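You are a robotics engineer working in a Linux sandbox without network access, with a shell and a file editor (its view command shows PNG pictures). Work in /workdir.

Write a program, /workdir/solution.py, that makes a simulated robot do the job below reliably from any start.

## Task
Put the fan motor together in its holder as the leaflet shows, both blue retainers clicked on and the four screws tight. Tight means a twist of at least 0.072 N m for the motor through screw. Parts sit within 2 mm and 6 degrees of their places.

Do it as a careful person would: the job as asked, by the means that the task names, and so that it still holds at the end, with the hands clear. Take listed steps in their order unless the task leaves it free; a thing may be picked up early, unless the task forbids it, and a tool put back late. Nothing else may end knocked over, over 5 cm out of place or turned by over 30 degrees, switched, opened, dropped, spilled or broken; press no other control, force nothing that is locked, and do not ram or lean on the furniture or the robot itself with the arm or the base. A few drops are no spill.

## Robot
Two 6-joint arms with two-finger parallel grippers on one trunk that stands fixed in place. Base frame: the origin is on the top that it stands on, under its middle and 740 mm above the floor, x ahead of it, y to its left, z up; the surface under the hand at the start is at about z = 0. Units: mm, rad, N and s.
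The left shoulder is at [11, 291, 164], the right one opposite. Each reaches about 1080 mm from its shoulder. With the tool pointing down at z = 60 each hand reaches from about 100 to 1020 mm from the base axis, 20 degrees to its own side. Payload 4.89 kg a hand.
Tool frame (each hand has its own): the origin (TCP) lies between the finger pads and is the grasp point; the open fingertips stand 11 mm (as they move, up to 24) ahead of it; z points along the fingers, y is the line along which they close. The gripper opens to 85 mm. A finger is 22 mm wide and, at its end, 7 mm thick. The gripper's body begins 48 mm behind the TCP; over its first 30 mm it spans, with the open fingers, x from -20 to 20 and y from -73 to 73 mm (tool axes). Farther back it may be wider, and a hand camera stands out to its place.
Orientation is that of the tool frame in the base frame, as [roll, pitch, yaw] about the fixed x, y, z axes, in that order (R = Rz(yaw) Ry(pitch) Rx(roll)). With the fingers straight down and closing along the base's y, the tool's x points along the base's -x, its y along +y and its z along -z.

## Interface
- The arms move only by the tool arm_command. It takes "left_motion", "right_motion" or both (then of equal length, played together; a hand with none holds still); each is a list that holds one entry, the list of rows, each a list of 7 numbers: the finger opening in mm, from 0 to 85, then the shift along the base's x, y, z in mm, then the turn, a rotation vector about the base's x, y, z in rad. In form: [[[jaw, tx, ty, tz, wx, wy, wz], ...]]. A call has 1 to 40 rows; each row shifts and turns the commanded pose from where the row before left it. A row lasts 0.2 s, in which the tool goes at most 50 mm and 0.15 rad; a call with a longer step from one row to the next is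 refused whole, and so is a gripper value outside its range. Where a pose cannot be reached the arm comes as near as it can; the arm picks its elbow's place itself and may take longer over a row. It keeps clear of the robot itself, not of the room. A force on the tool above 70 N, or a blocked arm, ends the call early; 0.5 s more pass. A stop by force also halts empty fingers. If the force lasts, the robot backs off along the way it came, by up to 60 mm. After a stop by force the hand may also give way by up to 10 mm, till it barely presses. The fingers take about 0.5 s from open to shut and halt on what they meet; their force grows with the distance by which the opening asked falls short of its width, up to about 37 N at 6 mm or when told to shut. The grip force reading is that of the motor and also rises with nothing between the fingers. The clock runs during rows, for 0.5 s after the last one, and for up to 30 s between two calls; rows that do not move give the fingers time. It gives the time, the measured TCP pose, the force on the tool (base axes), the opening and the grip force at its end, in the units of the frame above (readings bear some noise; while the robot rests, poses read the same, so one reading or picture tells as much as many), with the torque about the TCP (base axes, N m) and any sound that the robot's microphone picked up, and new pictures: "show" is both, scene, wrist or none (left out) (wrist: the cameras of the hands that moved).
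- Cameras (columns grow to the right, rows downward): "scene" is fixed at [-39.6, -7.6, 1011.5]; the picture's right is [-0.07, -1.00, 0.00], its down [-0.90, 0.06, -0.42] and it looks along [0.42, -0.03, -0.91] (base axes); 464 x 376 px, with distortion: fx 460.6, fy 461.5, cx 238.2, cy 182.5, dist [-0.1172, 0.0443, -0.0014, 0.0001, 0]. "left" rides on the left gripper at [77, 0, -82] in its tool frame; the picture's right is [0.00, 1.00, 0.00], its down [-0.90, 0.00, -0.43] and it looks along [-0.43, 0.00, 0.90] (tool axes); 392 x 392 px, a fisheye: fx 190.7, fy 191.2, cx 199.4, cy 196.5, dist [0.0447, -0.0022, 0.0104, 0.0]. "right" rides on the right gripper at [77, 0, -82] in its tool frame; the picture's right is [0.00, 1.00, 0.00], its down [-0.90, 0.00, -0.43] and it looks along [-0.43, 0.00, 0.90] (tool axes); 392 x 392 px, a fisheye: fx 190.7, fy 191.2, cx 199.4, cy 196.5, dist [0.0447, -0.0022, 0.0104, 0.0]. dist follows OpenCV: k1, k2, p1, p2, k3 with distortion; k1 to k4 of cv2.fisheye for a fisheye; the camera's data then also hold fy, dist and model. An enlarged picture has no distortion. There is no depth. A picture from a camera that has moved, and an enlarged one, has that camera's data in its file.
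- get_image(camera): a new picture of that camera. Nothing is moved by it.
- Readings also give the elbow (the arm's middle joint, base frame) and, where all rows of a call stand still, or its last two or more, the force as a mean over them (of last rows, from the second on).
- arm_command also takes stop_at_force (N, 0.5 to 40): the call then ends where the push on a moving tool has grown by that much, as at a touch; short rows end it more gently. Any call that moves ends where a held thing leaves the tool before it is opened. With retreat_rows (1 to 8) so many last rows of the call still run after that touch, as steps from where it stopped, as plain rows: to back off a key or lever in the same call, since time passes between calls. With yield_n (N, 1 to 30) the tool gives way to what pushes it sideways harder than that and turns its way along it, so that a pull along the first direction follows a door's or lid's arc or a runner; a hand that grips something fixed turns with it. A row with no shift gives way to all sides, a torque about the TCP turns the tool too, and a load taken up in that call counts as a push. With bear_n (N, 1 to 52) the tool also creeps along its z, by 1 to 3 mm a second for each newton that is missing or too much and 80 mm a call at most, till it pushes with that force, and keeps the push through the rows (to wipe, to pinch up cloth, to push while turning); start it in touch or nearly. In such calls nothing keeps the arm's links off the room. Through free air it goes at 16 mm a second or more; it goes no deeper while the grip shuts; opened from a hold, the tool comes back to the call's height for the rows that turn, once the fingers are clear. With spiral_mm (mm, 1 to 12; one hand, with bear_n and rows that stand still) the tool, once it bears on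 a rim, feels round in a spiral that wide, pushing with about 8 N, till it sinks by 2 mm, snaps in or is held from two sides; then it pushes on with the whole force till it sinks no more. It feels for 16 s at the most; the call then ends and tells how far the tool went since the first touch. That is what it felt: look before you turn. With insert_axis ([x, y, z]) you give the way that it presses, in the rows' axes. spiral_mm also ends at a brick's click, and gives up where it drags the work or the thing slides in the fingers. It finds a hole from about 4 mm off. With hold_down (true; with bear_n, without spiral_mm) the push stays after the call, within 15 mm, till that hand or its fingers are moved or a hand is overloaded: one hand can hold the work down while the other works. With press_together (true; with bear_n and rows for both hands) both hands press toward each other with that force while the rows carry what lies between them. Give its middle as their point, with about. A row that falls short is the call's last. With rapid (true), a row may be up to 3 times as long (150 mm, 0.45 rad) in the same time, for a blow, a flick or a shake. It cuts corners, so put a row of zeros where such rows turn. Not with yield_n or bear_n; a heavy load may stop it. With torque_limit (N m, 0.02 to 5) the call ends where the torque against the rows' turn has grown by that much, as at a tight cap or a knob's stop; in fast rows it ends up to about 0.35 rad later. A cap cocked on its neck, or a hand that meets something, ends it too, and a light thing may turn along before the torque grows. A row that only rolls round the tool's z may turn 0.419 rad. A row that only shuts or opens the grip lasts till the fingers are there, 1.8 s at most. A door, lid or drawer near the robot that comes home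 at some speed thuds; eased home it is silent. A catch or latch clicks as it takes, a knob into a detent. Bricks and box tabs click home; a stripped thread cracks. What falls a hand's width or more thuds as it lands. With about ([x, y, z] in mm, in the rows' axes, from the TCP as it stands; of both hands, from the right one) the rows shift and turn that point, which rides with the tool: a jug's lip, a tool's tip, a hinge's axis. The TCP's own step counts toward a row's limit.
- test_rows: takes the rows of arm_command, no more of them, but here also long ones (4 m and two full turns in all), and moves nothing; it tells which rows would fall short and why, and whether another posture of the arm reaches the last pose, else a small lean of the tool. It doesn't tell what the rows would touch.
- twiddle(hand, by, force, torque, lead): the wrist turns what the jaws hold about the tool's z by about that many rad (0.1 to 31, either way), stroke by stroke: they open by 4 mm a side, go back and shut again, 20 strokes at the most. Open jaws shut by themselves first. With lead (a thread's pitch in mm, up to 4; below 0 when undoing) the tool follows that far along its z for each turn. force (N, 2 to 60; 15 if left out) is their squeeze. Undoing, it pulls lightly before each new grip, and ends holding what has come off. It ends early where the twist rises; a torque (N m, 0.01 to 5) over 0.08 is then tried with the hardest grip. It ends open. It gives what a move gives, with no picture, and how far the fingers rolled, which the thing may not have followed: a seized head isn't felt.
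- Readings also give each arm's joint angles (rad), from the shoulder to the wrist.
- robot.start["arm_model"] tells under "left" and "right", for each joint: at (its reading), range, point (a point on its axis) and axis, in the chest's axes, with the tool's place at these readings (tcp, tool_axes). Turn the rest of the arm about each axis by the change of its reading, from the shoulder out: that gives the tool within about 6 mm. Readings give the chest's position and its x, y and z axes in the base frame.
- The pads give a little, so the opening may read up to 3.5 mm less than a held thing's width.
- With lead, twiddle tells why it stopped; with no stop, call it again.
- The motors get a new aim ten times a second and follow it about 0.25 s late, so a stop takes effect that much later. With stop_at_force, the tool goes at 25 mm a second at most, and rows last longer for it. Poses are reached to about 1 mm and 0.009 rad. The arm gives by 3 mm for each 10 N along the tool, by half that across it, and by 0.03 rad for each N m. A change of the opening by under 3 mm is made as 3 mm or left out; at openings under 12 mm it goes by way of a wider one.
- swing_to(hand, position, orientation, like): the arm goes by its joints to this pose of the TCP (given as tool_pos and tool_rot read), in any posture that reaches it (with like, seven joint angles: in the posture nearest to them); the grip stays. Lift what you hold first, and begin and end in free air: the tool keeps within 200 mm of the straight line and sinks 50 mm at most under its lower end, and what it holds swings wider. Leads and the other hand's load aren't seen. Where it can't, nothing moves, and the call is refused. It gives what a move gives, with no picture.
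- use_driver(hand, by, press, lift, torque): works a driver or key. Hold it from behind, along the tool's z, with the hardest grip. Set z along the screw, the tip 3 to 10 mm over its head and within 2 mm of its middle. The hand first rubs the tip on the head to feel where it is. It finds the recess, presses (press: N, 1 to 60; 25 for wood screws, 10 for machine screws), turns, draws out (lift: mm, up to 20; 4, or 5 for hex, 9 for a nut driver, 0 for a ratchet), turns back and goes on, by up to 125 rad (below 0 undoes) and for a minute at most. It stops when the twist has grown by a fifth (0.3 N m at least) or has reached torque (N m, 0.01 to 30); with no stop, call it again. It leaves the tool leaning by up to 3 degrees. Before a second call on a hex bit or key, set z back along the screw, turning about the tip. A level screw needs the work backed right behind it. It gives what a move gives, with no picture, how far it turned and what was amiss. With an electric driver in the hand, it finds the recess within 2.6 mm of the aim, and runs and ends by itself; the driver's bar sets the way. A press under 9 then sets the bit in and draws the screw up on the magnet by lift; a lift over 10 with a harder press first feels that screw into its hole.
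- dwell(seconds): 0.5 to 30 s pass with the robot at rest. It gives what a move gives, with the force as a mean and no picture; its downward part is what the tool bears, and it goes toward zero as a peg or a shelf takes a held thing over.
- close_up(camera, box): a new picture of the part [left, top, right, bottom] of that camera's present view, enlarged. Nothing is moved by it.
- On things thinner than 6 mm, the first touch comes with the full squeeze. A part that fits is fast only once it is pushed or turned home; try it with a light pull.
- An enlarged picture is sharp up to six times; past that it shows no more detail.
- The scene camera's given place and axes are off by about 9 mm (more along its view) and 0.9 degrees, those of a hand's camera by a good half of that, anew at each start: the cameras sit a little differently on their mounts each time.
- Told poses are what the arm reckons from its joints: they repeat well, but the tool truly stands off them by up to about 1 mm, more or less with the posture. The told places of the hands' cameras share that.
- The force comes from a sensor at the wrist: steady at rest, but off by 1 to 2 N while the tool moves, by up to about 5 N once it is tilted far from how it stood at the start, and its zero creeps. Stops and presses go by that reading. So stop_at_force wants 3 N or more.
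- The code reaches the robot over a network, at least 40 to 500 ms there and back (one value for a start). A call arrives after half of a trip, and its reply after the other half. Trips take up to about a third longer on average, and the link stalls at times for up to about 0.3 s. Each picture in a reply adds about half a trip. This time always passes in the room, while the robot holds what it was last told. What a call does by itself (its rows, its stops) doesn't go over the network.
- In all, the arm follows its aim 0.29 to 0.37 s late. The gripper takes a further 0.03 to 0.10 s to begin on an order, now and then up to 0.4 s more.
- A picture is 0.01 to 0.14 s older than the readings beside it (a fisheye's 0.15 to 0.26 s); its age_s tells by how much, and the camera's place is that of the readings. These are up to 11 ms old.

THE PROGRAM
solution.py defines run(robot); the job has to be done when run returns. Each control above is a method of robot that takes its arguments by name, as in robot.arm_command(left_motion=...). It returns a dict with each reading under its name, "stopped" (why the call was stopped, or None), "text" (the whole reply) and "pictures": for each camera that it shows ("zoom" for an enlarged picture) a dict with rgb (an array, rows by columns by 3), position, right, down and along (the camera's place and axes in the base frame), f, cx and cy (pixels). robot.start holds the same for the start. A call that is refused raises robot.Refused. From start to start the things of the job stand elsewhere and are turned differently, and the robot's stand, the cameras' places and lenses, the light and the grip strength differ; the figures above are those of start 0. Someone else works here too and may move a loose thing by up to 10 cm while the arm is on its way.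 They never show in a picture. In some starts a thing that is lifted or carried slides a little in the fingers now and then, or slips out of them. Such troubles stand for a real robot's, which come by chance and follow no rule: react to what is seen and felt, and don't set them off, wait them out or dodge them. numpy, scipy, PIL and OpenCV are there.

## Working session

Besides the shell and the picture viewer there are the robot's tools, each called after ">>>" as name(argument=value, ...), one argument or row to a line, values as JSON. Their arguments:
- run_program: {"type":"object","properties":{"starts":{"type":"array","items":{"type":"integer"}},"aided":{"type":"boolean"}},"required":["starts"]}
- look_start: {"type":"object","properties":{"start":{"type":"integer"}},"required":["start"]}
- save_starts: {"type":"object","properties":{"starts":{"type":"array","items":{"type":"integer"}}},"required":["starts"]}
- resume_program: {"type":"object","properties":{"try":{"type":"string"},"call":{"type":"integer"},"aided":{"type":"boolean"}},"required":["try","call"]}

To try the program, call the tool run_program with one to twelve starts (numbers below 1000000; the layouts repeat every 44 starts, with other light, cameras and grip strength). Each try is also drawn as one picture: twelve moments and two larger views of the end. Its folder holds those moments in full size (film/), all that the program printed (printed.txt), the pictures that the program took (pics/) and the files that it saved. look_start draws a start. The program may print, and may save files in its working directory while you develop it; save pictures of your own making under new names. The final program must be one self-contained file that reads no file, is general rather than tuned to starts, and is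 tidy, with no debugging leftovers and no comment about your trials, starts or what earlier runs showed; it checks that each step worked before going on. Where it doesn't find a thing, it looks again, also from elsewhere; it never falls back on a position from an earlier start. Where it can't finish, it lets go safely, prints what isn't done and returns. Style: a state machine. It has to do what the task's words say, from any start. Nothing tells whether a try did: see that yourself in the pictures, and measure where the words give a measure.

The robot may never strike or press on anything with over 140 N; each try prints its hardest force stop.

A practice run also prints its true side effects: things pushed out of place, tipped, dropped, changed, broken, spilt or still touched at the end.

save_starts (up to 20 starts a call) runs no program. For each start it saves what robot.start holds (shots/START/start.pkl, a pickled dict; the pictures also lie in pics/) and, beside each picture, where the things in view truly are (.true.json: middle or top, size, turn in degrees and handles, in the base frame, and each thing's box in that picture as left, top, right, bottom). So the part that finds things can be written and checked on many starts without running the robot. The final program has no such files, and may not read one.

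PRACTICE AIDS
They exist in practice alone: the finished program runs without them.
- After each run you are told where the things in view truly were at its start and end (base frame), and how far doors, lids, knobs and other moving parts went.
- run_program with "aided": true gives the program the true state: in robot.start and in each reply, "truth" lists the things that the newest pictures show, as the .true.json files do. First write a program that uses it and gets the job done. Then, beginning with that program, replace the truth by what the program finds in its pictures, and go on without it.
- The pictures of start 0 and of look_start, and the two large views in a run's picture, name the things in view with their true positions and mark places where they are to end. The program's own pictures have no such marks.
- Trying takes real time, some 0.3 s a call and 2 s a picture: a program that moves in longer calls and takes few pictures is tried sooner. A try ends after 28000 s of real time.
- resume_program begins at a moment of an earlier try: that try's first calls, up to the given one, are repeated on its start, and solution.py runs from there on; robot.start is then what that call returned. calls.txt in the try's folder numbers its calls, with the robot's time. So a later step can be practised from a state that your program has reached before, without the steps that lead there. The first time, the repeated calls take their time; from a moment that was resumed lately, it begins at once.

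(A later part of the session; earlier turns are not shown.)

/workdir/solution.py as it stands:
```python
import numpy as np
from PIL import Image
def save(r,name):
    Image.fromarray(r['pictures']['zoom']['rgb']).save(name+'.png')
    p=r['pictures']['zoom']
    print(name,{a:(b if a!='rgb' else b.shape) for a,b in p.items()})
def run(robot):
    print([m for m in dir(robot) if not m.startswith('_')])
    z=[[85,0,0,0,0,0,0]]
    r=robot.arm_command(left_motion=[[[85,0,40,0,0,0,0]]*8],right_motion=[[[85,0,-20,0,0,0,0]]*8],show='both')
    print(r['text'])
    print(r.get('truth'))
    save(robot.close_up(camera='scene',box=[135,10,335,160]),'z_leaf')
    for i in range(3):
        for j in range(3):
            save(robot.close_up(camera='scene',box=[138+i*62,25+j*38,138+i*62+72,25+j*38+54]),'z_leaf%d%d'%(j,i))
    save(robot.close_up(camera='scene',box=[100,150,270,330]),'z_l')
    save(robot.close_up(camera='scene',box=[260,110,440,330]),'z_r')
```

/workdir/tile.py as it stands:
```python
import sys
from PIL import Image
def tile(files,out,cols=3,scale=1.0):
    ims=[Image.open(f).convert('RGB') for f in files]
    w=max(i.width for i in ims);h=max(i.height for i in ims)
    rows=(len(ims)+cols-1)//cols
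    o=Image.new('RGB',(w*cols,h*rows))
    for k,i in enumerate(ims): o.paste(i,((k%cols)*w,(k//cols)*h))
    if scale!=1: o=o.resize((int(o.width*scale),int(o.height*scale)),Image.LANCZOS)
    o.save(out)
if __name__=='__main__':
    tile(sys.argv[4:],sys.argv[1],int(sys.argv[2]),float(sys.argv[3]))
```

```bash
cd /workdir; python3 tile.py t.png 4 1 $(for i in $(seq 0 19); do echo shots/$i/pics/000_scene.png; done); python3 - <<'EOF'
import json,pickle
for s in list(range(20)):
    T={}
    for c in ['scene','left','right']:
        for t in json.load(open(f'shots/{s}/pics/000_{c}.true.json'))['things']:
            T[(t['name'],tuple(t['centre']))]=t
    d=pickle.load(open(f'shots/{s}/start.pkl','rb'))
    print(s,d['pictures']['scene']['position'],d['left_tool_pos'],d['right_tool_pos'],d['chest position'])
    print('   ','; '.join(f"{k[0].split()[-1] if 'shield' not in k[0] else k[0].split()[0]} {int(k[1][0])},{int(k[1][1])},{int(k[1][2])} y{int(t['yaw'])}" +(f" t{t['tilt']}" if t['tilt'] else '') for k,t in sorted(T.items())))
EOF
```

```text
0 [ -39.6   -7.6 1011.5] [553.2, 90.1, 310.9] [534.9, -337.5, 326.0] [-0.0, -0.1, 164.2]
    sleeve 234,-220,5 y45; retainer 156,-300,5 y89; retainer 382,-115,5 y-115; bush 165,-142,6 y-128; bush 448,-21,6 y33; front 437,94,18 y31; rotor 377,213,78 y143 t7; screw 410,-250,30 y-90; screw 410,-220,30 y-90; screw 410,-190,30 y-90; ring 229,-64,5 y-110; ring 267,92,5 y158; rear 160,-6,17 y100; washer 183,-193,2 y-98; washer 315,-348,2 y-104; stator 261,200,21 y173
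1 [-75.7  51.2 946.3] [560.3, 23.5, 269.5] [275.0, -273.9, 333.2] [0.0, -0.2, 164.1]
    sleeve 412,-278,5 y112; retainer 267,65,5 y39; retainer 413,-207,5 y148; bush 136,-61,6 y146; bush 259,-126,6 y-164; front 219,263,18 y117; rotor 394,26,17 y-99 t90; screw 360,-250,30 y-90; screw 360,-220,30 y-90; screw 360,-190,30 y-90; ring 81,-55,5 y-65; ring 282,-189,5 y-174; rear 417,-106,17 y4; washer 169,-271,2 y-83; washer 195,-319,2 y-106; stator 197,126,21 y178
2 [ 111.5   60.4 1037. ] [530.8, 182.2, 275.6] [562.5, -319.7, 294.5] [0.1, -0.0, 164.1]
    sleeve 430,21,5 y-120; retainer 182,-345,5 y-103; retainer 501,-142,5 y-173; bush 421,-95,6 y99; bush 511,42,6 y-6; front 168,215,18 y22; rotor 164,67,17 y146 t90; screw 410,-250,30 y-90; screw 410,-220,30 y-90; screw 410,-190,30 y-90; ring 303,-439,5 y153; ring 485,114,5 y-44; rear 321,284,17 y6; washer 300,-245,2 y-79; washer 348,-252,2 y-116; stator 371,106,21 y-25
3 [ -48.7   48.9 1057.9] [384.3, -59.1, 308.4] [364.7, -506.8, 273.0] [0.0, -0.0, 164.0]
    sleeve 85,93,5 y12; retainer 176,-206,5 y48; retainer 435,-183,5 y-86; bush 194,-437,6 y-106; bush 429,-305,6 y-51; front 223,311,18 y90; rotor 347,-60,17 y-27 t90; screw 360,-250,30 y-90; screw 360,-220,30 y-90; screw 360,-190,30 y-90; ring 170,-76,5 y128; ring 315,-171,5 y147; rear 122,268,17 y-168; washer 153,-318,2 y-65; washer 309,-316,2 y-75; stator 343,108,21 y179
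4 [  80.8  -60.  1045. ] [630.2, 208.7, 291.6] [581.3, -354.0, 271.6] [0.1, -0.1, 164.1]
    sleeve 226,-135,5 y-81; retainer 393,-27,5 y118; retainer 478,-210,5 y-79; bush 268,-312,6 y38; bush 452,-39,6 y-19; front 137,250,18 y16; rotor 483,46,17 y-149 t90; screw 410,-200,30 y-90; screw 410,-170,30 y-90; screw 410,-140,30 y-90; ring 220,-309,5 y112; ring 273,-143,5 y54; rear 305,152,17 y30; washer 273,-187,2 y-93; washer 276,-246,2 y-94; stator 377,345,21 y138
5 [ -52.7  -95.4 1361.5] [606.9, 221.9, 331.1] [507.3, -239.4, 356.6] [0.0, 0.0, 164.0]
    sleeve 431,-34,5 y94; retainer 241,32,5 y52; retainer 252,200,5 y-96; bush 247,-286,6 y-68; bush 295,-59,6 y2; front 240,332,18 y3; rotor 456,174,17 y73 t90; screw 410,-150,30 y-90; screw 410,-120,30 y-90; screw 410,-90,30 y-90; ring 196,-33,5 y10; ring 311,265,5 y-133; rear 471,64,17 y-171; washer 200,-93,2 y-87; washer 207,-154,2 y-65; stator 140,76,21 y-131
6 [-113.   132.4 1318.5] [475.1, -4.3, 295.0] [359.1, -431.4, 345.9] [-0.1, 0.0, 164.0]
    sleeve 248,-320,5 y-163; retainer 169,-457,5 y117; retainer 276,-243,5 y-79; bush 411,-289,6 y-78; bush 447,-287,6 y159; front 257,142,18 y-163; rotor 384,-10,17 y52 t90; screw 360,-300,30 y-90; screw 360,-270,30 y-90; screw 360,-240,30 y-90; ring 200,-233,5 y-12; ring 325,-165,5 y-88; rear 148,35,17 y82; washer 197,-283,2 y-113; washer 259,-406,2 y-102; stator 429,160,21 y70
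7 [-114.   -18.1 1054.1] [556.6, 65.8, 326.0] [571.0, -342.0, 331.8] [0.0, -0.2, 163.9]
    sleeve 180,-218,5 y-34; retainer 228,-112,5 y-158; retainer 291,-123,5 y-73; bush 171,-126,6 y22; bush 259,-264,6 y9; front 196,217,18 y-90; rotor 489,299,16 y-61 t98; screw 410,-250,30 y-90; screw 410,-220,30 y-90; screw 410,-190,30 y-90; ring 236,-216,5 y17; ring 459,102,5 y149; rear 371,86,17 y116; washer 320,-183,2 y-76; washer 360,-325,2 y-99; stator 197,51,21 y-159
8 [-63.7  -8.5 975.4] [606.6, 187.9, 248.2] [581.3, -310.0, 268.5] [0.2, 0.1, 164.0]
    sleeve 316,-198,5 y95; retainer 299,-378,5 y-24; retainer 433,-81,5 y154; bush 353,-249,6 y-58; bush 440,38,6 y-107; front 426,307,18 y-120; rotor 215,215,17 y66 t90; screw 410,-250,30 y-90; screw 410,-220,30 y-90; screw 410,-190,30 y-90; ring 128,-137,5 y-81; ring 304,-271,5 y92; rear 376,124,17 y-37; washer 224,-220,2 y-124; washer 351,-317,7 y-95 t48; stator 252,-139,21 y-16
9 [-114.5   -4.3 1070.2] [559.3, 40.9, 259.9] [583.5, -455.3, 294.1] [0.0, 0.0, 164.0]
    sleeve 262,-142,5 y-64; retainer 497,-186,5 y-6; bush 357,-225,6 y92; bush 405,30,6 y-124; front 222,137,18 y-74; rotor 318,284,17 y98 t90; screw 410,-280,30 y-90; screw 410,-250,30 y-90; screw 410,-220,30 y-90; screw 410,-190,30 y-90; ring 117,-239,5 y-179; ring 381,100,5 y69; rear 469,-98,17 y127; washer 236,-353,2 y-70; washer 282,-229,2 y-64; stator 473,150,21 y-17
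10 [ 135.   -36.5 1028.5] [560.6, 3.7, 313.1] [407.0, -494.1, 277.6] [0.1, 0.2, 164.2]
    sleeve 464,-207,5 y72; retainer 94,-250,5 y-148; retainer 234,-193,5 y-148; bush 244,32,6 y-77; bush 277,-272,6 y-124; front 316,186,18 y15; rotor 460,-81,17 y-142 t90; screw 410,-300,30 y-90; screw 410,-270,30 y-90; screw 410,-240,30 y-90; ring 148,-100,5 y17; ring 228,-55,5 y-141; rear 130,-9,17 y78; washer 288,-406,2 y-83; washer 345,-291,2 y-68; stator 324,61,21 y54
11 [  67.   209.6 1014.6] [511.3, 230.7, 349.6] [541.7, -145.3, 260.9] [0.0, 0.1, 164.1]
    sleeve 437,9,5 y164; retainer 200,-1,5 y-157; retainer 242,-100,5 y178; bush 170,-106,6 y156; bush 409,76,6 y139; front 283,409,18 y142; rotor 417,116,17 y168 t90; screw 410,-150,30 y-90; screw 410,-120,30 y-90; screw 410,-90,30 y-90; ring 354,-21,5 y-102; ring 372,249,5 y-171; rear 202,201,17 y-137; washer 356,-127,2 y-123; washer 457,-110,2 y-100; stator 447,416,21 y-15
12 [  66.3   37.  1039.6] [474.1, 24.3, 301.4] [488.0, -461.5, 265.3] [-0.0, -0.1, 164.0]
    sleeve 358,133,5 y8; retainer 218,-299,5 y-67; retainer 519,-297,5 y127; bush 261,-257,6 y-100; bush 461,-25,6 y24; front 536,292,18 y-34; rotor 321,76,17 y-97 t90; screw 410,-250,30 y-90; screw 410,-220,30 y-90; screw 410,-190,30 y-90; ring 292,-158,5 y43; ring 430,-115,5 y-74; rear 442,62,17 y-169; washer 166,-258,2 y-122; washer 301,-245,2 y-87; stator 183,59,21 y-21
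13 [ 37.4 -99.  995.4] [548.8, 117.6, 303.7] [465.4, -313.1, 293.3] [0.1, -0.1, 164.0]
    sleeve 111,-135,5 y-110; retainer 242,58,5 y-56; retainer 397,-59,5 y78; bush 221,-160,6 y47; bush 238,-117,6 y-69; front 422,266,18 y20; rotor 374,-35,17 y-58 t90; screw 310,-250,30 y-90; screw 310,-220,30 y-90; screw 310,-190,30 y-90; ring 237,175,5 y171; ring 264,-161,5 y129; rear 337,70,17 y160; washer 107,-251,2 y-118; washer 226,-232,2 y-92; stator 171,330,21 y165
14 [ 102.4   31.9 1057.8] [614.3, 303.7, 348.9] [520.0, -210.5, 342.6] [0.1, -0.2, 163.8]
    sleeve 473,30,5 y-50; retainer 263,-293,5 y-175; retainer 385,-21,5 y31; bush 306,270,6 y111; bush 464,-185,6 y77; front 113,121,18 y-10; rotor 482,296,17 y104 t90; screw 410,-150,30 y-90; screw 410,-120,30 y-90; screw 410,-90,30 y-90; ring 250,186,5 y-123; ring 491,-54,5 y-175; rear 238,-53,17 y21; washer 297,-249,2 y-96; washer 348,-139,2 y-95; stator 431,205,21 y84
15 [  44.8   51.2 1010.9] [526.9, 193.0, 347.3] [527.4, -190.8, 347.2] [0.1, -0.1, 164.2]
    sleeve 217,-276,5 y-53; retainer 223,-178,5 y-39; retainer 254,-361,5 y178; bush 251,79,6 y-89; bush 404,-188,6 y180; front 71,104,18 y-19; rotor 450,156,17 y-154 t90; screw 360,-250,30 y-90; screw 360,-220,30 y-90; screw 360,-190,30 y-90; ring 308,-152,5 y41; ring 371,-128,5 y110; rear 310,351,17 y-91; washer 295,-215,2 y-67; washer 416,-247,2 y-51; stator 365,54,21 y37
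16 [  79.4 -146.6 1093.2] [538.2, 158.5, 265.8] [565.0, -298.5, 285.7] [-0.1, -0.0, 164.2]
    sleeve 480,-79,5 y-84; retainer 271,-49,5 y48; retainer 326,-44,5 y-76; bush 173,-48,6 y63; bush 299,-292,6 y-79; front 277,393,18 y107; rotor 427,61,17 y155 t90; screw 410,-150,30 y-90; screw 410,-120,30 y-90; screw 410,-90,30 y-90; ring 157,-95,5 y4; ring 296,-153,5 y-146; rear 141,42,17 y-178; washer 204,-162,2 y-125; washer 269,-240,2 y-112; stator 475,383,21 y154
17 [  -8.6 -105.6 1004.5] [547.7, 121.6, 313.9] [581.3, -312.7, 278.8] [-0.0, -0.2, 163.9]
    sleeve 166,-377,5 y33; retainer 214,-224,5 y2; retainer 426,-81,5 y168; bush 350,-224,6 y-6; bush 417,5,6 y-138; front 262,339,18 y165; rotor 416,153,17 y136 t90; screw 410,-250,30 y-90; screw 410,-220,30 y-90; screw 410,-190,30 y-90; ring 305,89,5 y-5; ring 475,-97,5 y-76; rear 237,158,17 y11; washer 274,-261,2 y-118; washer 312,-229,2 y-106; stator 165,27,21 y-105
18 [  41.4  178.4 1085.8] [537.3, 161.3, 322.0] [474.4, -299.9, 312.6] [0.1, 0.1, 164.1]
    sleeve 306,-15,5 y2; retainer 106,-108,5 y152; retainer 426,60,5 y-33; bush 178,-230,6 y58; bush 374,-8,6 y121; front 279,196,18 y71; rotor 414,221,17 y177 t90; screw 360,-150,30 y-90; screw 360,-120,30 y-90; screw 360,-90,30 y-90; ring 200,-300,5 y133; ring 443,119,5 y-19; rear 120,37,17 y-48; washer 212,-156,2 y-117; washer 262,-153,2 y-76; stator 418,421,21 y-57
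19 [ -31.3  -71.2 1122.3] [589.8, 211.7, 290.6] [659.5, -353.9, 312.2] [-0.0, -0.1, 164.1]
    sleeve 424,-49,5 y-87; retainer 329,-69,5 y44; retainer 519,-270,5 y24; bush 290,-250,6 y-84; bush 339,190,6 y-107; front 273,402,18 y136; rotor 469,56,17 y-19 t90; screw 410,-180,30 y-90; screw 410,-150,30 y-90; screw 410,-120,30 y-90; screw 410,-90,30 y-90; ring 214,167,5 y125; ring 496,-139,5 y-46; rear 170,5,17 y-172; washer 323,-246,2 y-100; stator 280,258,21 y70
```

View /workdir/t.png

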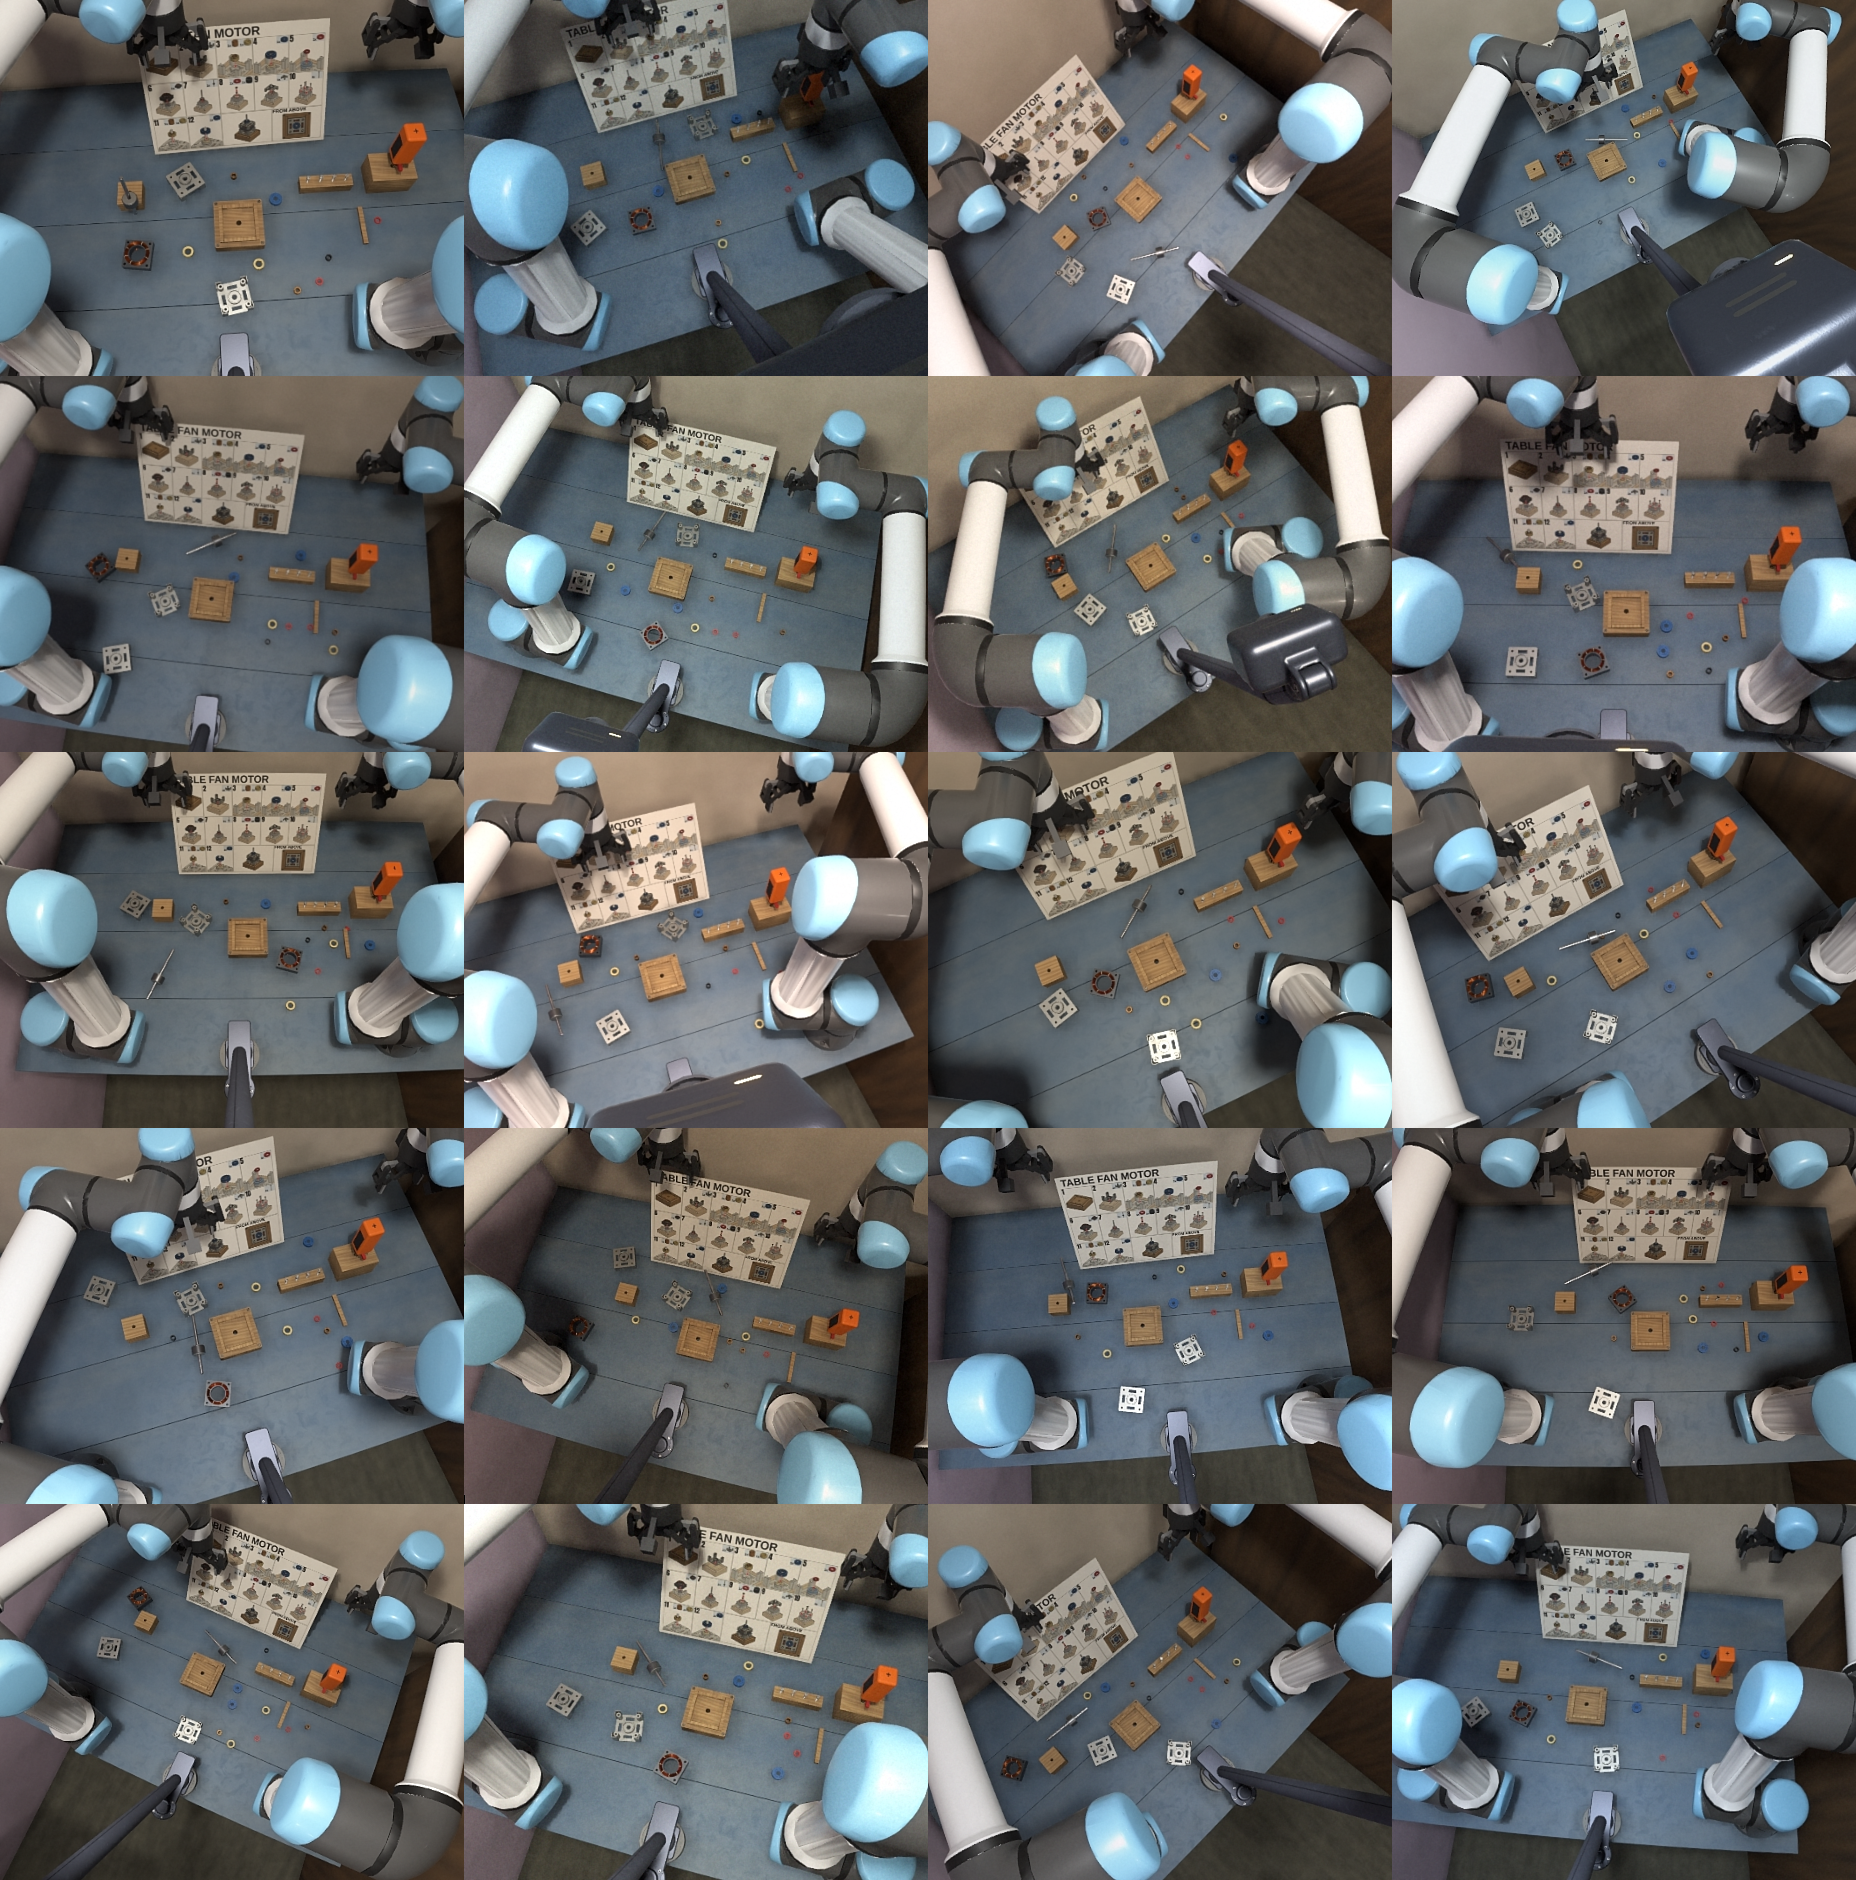

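```bash
mkdir -p /workdir/dev; cd /workdir/dev; cat > base0.py <<'EOF'
import numpy as np, cv2, pickle, time
from PIL import Image
from scipy.spatial.transform import Rotation as Rot
np.set_printoptions(precision=2,suppress=True,linewidth=200)
def down(yaw): return Rot.from_euler('z',yaw).as_matrix()@np.diag([-1.,1,-1])
class Arm:
    def __init__(s,robot,side):
        s.robot=robot;s.side=side;s.r=robot.start;s.jaw=85
        if side+'_gripper_width' in s.r and s.r[side+'_gripper_width']<80: s.jaw=0
    @property
    def p(s): return np.array(s.r[s.side+'_tool_pos'],float)
    @property
    def R(s): return Rot.from_euler('xyz',s.r[s.side+'_tool_rot']).as_matrix()
    @property
    def F(s): return np.array(s.r[s.side+'_ft_force'],float)
    @property
    def w(s): return s.r[s.side+'_gripper_width']
    def cmd(s,rows,**k):
        s.r=s.robot.arm_command(**{s.side+'_motion':[[[float(x) for x in r] for r in rows]]},**k)
        if s.r['stopped']: print('STOP',s.r['stopped'])
        return s.r
    def go(s,p,R=None,jaw=None,step=40,hold=0,**k):
        if jaw is not None: s.jaw=jaw
        d=np.array(p,float)-s.p
        w=np.zeros(3) if R is None else Rot.from_matrix(R@s.R.T).as_rotvec()
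        n=int(max(1,np.ceil(np.linalg.norm(d)/step),np.ceil(np.linalg.norm(w)/0.14)))
        rows=[[s.jaw,*(d/n),*(w/n)]]*n+[[s.jaw,0,0,0,0,0,0]]*hold
        while rows:
            s.cmd(rows[:40],**k);rows=rows[40:]
            if s.r['stopped']: break
        return s.r
    def grip(s,jaw,**k):
        s.jaw=jaw
        return s.cmd([[jaw,0,0,0,0,0,0]]*2,**k)
    def st(s,t=''):
        print(t,s.side,'t',s.r['clock'],'p',s.p,'rot',s.r[s.side+'_tool_rot'],'F',s.F,'T',s.r[s.side+'_wrist_torque'],'w',s.w,'gf',s.r[s.side+'_grip_force'])
    def zoom(s,P,half,name):
        R=s.R;c=s.p+R@[77,0,-82]
        ax=np.array([[0,1,0],[-0.9024,0,-0.4309],[-0.4309,0,0.9024]])@R.T
        v=ax@(np.array(P,float)-c)
        r=np.hypot(v[0],v[1]);th=np.arctan2(r,v[2]);k=191*th*(1+0.045*th*th)/max(r,1e-6)
        u=199.4+k*v[0];vv=196.5+k*v[1]
        h=max(33,191*half/np.linalg.norm(v))
        box=[int(max(0,u-h)),int(max(0,vv-h)),int(min(392,u+h)),int(min(392,vv+h))]
        z=s.robot.close_up(camera=s.side,box=box)
        pic=z['pictures']['zoom']
        Image.fromarray(pic['rgb']).save(name+'.png')
        pickle.dump(dict(pic=pic,p=s.p,R=s.R,box=box,P=P,truth=z.get('truth')),open(name+'.pkl','wb'))
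        return pic
    def look(s,P,yaw,h,half,name):
        s.go([s.p[0],s.p[1],max(s.p[2],180)])
        s.go([P[0],P[1],max(s.p[2],180)],down(yaw))
        s.go([P[0],P[1],h],down(yaw),hold=2)
        s.st(name)
        return s.zoom(P,half,name)
EOF
cat > e1.py <<'EOF'
def run(robot):
    t0=time.time()
    L=Arm(robot,'left');R=Arm(robot,'right')
    L.go([400,200,320])
    L.look([437,94,18],0,90,55,'front_a')
    p=L.look([437,94,18],0.54,70,55,'front_b')
    print({a:(b if a!='rgb' else b.shape) for a,b in p.items()})
    L.look([261,200,21],0,75,50,'stator_a')
    L.go([261,200,260]);L.look([310,-10,25],0,80,70,'holder_a')
    L.look([160,-6,17],0,75,55,'rear_a')
    L.zoom([160,-6,10],20,'rear_b')
    L.look([267,92,5],0,40,20,'felt_a')
    L.go([267,92,260]);L.go([377,213,260]);L.go([377,213,190],hold=2);L.zoom([377,213,78],90,'rotor_a')
    L.go([400,350,320])
    R.go([400,-220,330]);
    R.look([410,-235,40],0,80,70,'screws_a')
    R.zoom([410,-220,55],10,'screws_b')
    R.look([382,-115,5],0,40,20,'ret_a')
    R.look([448,-21,6],0,40,20,'bush_a')
    R.look([234,-220,5],0,40,20,'sleeve_a')
    R.look([183,-193,2],0,40,20,'washer_a')
    R.go([250,-300,260]);R.go([300,-380,260],hold=2);R.zoom([419,-385,140],120,'driver_a');R.zoom([419,-385,100],40,'driver_b')
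    print(time.time()-t0)
    print(R.r['text'])
EOF
cat base0.py e1.py > ../solution.py
```

```text
(no output)
```

>>> run_program(
  starts=[0],
  aided=true,
)

```text
start 0: the program ran to its end; ended at 102 s after 58 calls; force stops 0; side effects: none; picture: runs/004_start0/film.png
truly, at the start (base frame, mm): rear end shield middle [160.0, -6.0, 17.0], turned 100.0 degrees; wound stator middle [261.0, 200.0, 21.0], turned 173.0 degrees; front end shield middle [437.0, 94.0, 18.0], turned 31.0 degrees; motor rotor middle [377.0, 213.0, 78.0], turned 143.0 degrees; black spacer sleeve middle [234.0, -220.0, 5.0], turned 45.0 degrees; oil felt ring middle [229.0, -64.0, 5.0], turned -110.0 degrees; bronze bush middle [165.0, -142.0, 6.0], turned -128.0 degrees; red thrust washer middle [183.0, -193.0, 2.0], turned -98.0 degrees; oil felt ring middle [267.0, 92.0, 5.0], turned 158.0 degrees; bronze bush middle [448.0, -21.0, 6.0], turned 33.0 degrees; red thrust washer middle [315.0, -348.0, 2.0], turned -104.0 degrees; blue bearing retainer middle [156.0, -300.0, 5.0], turned 89.0 degrees; blue bearing retainer middle [382.0, -115.0, 5.0], turned -115.0 degrees; motor through screw middle [410.0, -190.0, 30.0], turned -90.0 degrees; motor through screw middle [410.0, -220.0, 30.0], turned -90.0 degrees; motor through screw middle [410.0, -250.0, 30.0], turned -90.0 degrees
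truly, at the end (base frame, mm): rear end shield middle [160.0, -6.0, 17.0], turned 100.0 degrees; wound stator middle [261.0, 200.0, 21.0], turned 173.0 degrees; front end shield middle [437.0, 94.0, 18.0], turned 31.0 degrees; motor rotor middle [377.0, 213.0, 78.0], turned 143.0 degrees; black spacer sleeve middle [234.0, -220.0, 5.0], turned 45.0 degrees; oil felt ring middle [229.0, -64.0, 5.0], turned -110.0 degrees; bronze bush middle [165.0, -142.0, 6.0], turned -128.0 degrees; red thrust washer middle [183.0, -193.0, 2.0], turned -98.0 degrees; oil felt ring middle [267.0, 92.0, 5.0], turned 158.0 degrees; bronze bush middle [448.0, -21.0, 6.0], turned 33.0 degrees; red thrust washer middle [315.0, -348.0, 2.0], turned -104.0 degrees; blue bearing retainer middle [156.0, -300.0, 5.0], turned 89.0 degrees; blue bearing retainer middle [382.0, -115.0, 5.0], turned -115.0 degrees; motor through screw middle [410.0, -190.0, 30.0], turned -90.0 degrees; motor through screw middle [410.0, -220.0, 30.0], turned -90.0 degrees; motor through screw middle [410.0, -250.0, 30.0], turned -90.0 degrees
front_a left t 7.9 p [438.1  94.6  90.1] rot [3.14, 0.002, -3.14] F [-0.9  0.6  0.3] T [-0.07, -0.14, 0.02] w 85.1 gf 0.0
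front_b left t 14.7 p [437.4  93.6  69.9] rot [-3.138, -0.005, -2.602] F [ 0.2  0.  -0.3] T [-0.01, 0.03, 0.02] w 85.1 gf 0.1
{'position': array([372.2,  53.2, 151.7]), 'right': array([-0.51,  0.86, -0.  ]), 'down': array([0.78, 0.47, 0.43]), 'along': array([ 0.37,  0.22, -0.9 ]), 'f': 499.5, 'cx': 194.0, 'cy': 151.5, 'age_s': 0.188, 'rgb': (392, 392, 3)}
stator_a left t 22.0 p [261.4 200.1  75.2] rot [3.138, -0.002, 3.14] F [-0.9  0.4  0.6] T [-0.05, -0.13, 0.02] w 85.1 gf 0.0
holder_a left t 31.4 p [310.   -9.7  80.9] rot [-3.134, -0.003, 3.14] F [-0.2 -0.1 -0.4] T [0.02, -0.04, 0.01] w 85.1 gf 0.0
rear_a left t 38.2 p [159.6  -5.9  75.4] rot [3.14, 0.0, 3.14] F [-0.8  0.3 -0.2] T [-0.04, -0.13, 0.02] w 85.1 gf 0.1
felt_a left t 46.1 p [267.1  91.8  39.9] rot [3.14, 0.0, 3.14] F [-0.7  0.1  0.1] T [-0.01, -0.1, 0.01] w 85.1 gf 0.2
screws_a right t 64.5 p [ 409.5 -234.4   80.1] rot [-3.142, 0.0, -3.141] F [-0.2  0.1  0.6] T [-0.03, -0.01, 0.03] w 85.1 gf 0.2
ret_a right t 72.6 p [ 382.1 -115.2   41. ] rot [3.14, 0.0, 3.141] F [0.6 0.  1.5] T [0.01, 0.0, 0.01] w 85.1 gf 0.8
bush_a right t 79.5 p [448.  -21.6  39.9] rot [-3.141, -0.004, -3.142] F [-0.1 -0.1  0.4] T [0.01, -0.01, 0.03] w 85.1 gf 0.1
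sleeve_a right t 87.4 p [ 234.2 -220.3   40.3] rot [-3.14, -0.003, -3.141] F [ 0.2 -0.2  0.5] T [0.02, 0.06, 0.04] w 85.1 gf 0.1
washer_a right t 94.2 p [ 183.7 -192.9   39.9] rot [3.14, 0.0, -3.142] F [ 0.3 -0.2  0.3] T [0.03, 0.04, 0.03] w 85.1 gf 0.1
54.0267448425293
clock: 99.8
left_tool_pos: [400.7, 350.1, 320.1]
left_tool_rot: [3.14, 0.002, 3.14]
left_ft_force: [-1.1, 0.3, -0.5]
left_mean force: [-0.95, -0.03, -0.48]
left_wrist_torque: [-0.02, -0.18, 0.01]
left_gripper_width: 85.1
left_grip_force: 0.0
left_joint angles: [-0.192, -0.415, 0.0, 1.963, 1.55, 1.573, -0.194]
left_elbow: [-106.8, 379.9, 553.1]
right_tool_pos: [300.0, -379.5, 259.6]
right_tool_rot: [3.14, -0.002, -3.142]
right_ft_force: [0.1, 0.5, 0.2]
right_mean force: [0.64, -0.43, 0.23]
right_wrist_torque: [-0.06, 0.03, 0.02]
right_gripper_width: 85.1
right_grip_force: 0.1
right_joint angles: [-0.419, -0.744, 0.0, 2.25, 1.504, 1.569, -0.419]
right_elbow: [-199.9, -297.0, 477.0]
right joints allow a turn about the tool's z of: [3.491, -2.618]
chest position: [-0.0, -0.1, 164.2]
chest axes: [[1.0, 0.0, 0.0], [0.0, 1.0, 0.0], [0.0, 0.0, 1.0]]
```

```bash
cd /workdir; d=$(ls -d runs/* | tail -1); cat $d/printed.txt | cut -c1-330; python3 tile.py t.png 4 1.2 $d/{front_a,front_b,stator_a,holder_a,rear_a,rear_b,felt_a,rotor_a,screws_a,screws_b,ret_a,bush_a,sleeve_a,washer_a,driver_a,driver_b}.png
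```

```text
front_a left t 7.9 p [438.1  94.6  90.1] rot [3.14, 0.002, -3.14] F [-0.9  0.6  0.3] T [-0.07, -0.14, 0.02] w 85.1 gf 0.0
front_b left t 14.7 p [437.4  93.6  69.9] rot [-3.138, -0.005, -2.602] F [ 0.2  0.  -0.3] T [-0.01, 0.03, 0.02] w 85.1 gf 0.1
{'position': array([372.2,  53.2, 151.7]), 'right': array([-0.51,  0.86, -0.  ]), 'down': array([0.78, 0.47, 0.43]), 'along': array([ 0.37,  0.22, -0.9 ]), 'f': 499.5, 'cx': 194.0, 'cy': 151.5, 'age_s': 0.188, 'rgb': (392, 392, 3)}
stator_a left t 22.0 p [261.4 200.1  75.2] rot [3.138, -0.002, 3.14] F [-0.9  0.4  0.6] T [-0.05, -0.13, 0.02] w 85.1 gf 0.0
holder_a left t 31.4 p [310.   -9.7  80.9] rot [-3.134, -0.003, 3.14] F [-0.2 -0.1 -0.4] T [0.02, -0.04, 0.01] w 85.1 gf 0.0
rear_a left t 38.2 p [159.6  -5.9  75.4] rot [3.14, 0.0, 3.14] F [-0.8  0.3 -0.2] T [-0.04, -0.13, 0.02] w 85.1 gf 0.1
felt_a left t 46.1 p [267.1  91.8  39.9] rot [3.14, 0.0, 3.14] F [-0.7  0.1  0.1] T [-0.01, -0.1, 0.01] w 85.1 gf 0.2
screws_a right t 64.5 p [ 409.5 -234.4   80.1] rot [-3.142, 0.0, -3.141] F [-0.2  0.1  0.6] T [-0.03, -0.01, 0.03] w 85.1 gf 0.2
ret_a right t 72.6 p [ 382.1 -115.2   41. ] rot [3.14, 0.0, 3.141] F [0.6 0.  1.5] T [0.01, 0.0, 0.01] w 85.1 gf 0.8
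bush_a right t 79.5 p [448.  -21.6  39.9] rot [-3.141, -0.004, -3.142] F [-0.1 -0.1  0.4] T [0.01, -0.01, 0.03] w 85.1 gf 0.1
sleeve_a right t 87.4 p [ 234.2 -220.3   40.3] rot [-3.14, -0.003, -3.141] F [ 0.2 -0.2  0.5] T [0.02, 0.06, 0.04] w 85.1 gf 0.1
washer_a right t 94.2 p [ 183.7 -192.9   39.9] rot [3.14, 0.0, -3.142] F [ 0.3 -0.2  0.3] T [0.03, 0.04, 0.03] w 85.1 gf 0.1
54.0267448425293
clock: 99.8
left_tool_pos: [400.7, 350.1, 320.1]
left_tool_rot: [3.14, 0.002, 3.14]
left_ft_force: [-1.1, 0.3, -0.5]
left_mean force: [-0.95, -0.03, -0.48]
left_wrist_torque: [-0.02, -0.18, 0.01]
left_gripper_width: 85.1
left_grip_force: 0.0
left_joint angles: [-0.192, -0.415, 0.0, 1.963, 1.55, 1.573, -0.194]
left_elbow: [-106.8, 379.9, 553.1]
right_tool_pos: [300.0, -379.5, 259.6]
right_tool_rot: [3.14, -0.002, -3.142]
right_ft_force: [0.1, 0.5, 0.2]
right_mean force: [0.64, -0.43, 0.23]
right_wrist_torque: [-0.06, 0.03, 0.02]
right_gripper_width: 85.1
right_grip_force: 0.1
right_joint angles: [-0.419, -0.744, 0.0, 2.25, 1.504, 1.569, -0.419]
right_elbow: [-199.9, -297.0, 477.0]
right joints allow a turn about the tool's z of: [3.491, -2.618]
chest position: [-0.0, -0.1, 164.2]
chest axes: [[1.0, 0.0, 0.0], [0.0, 1.0, 0.0], [0.0, 0.0, 1.0]]
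```

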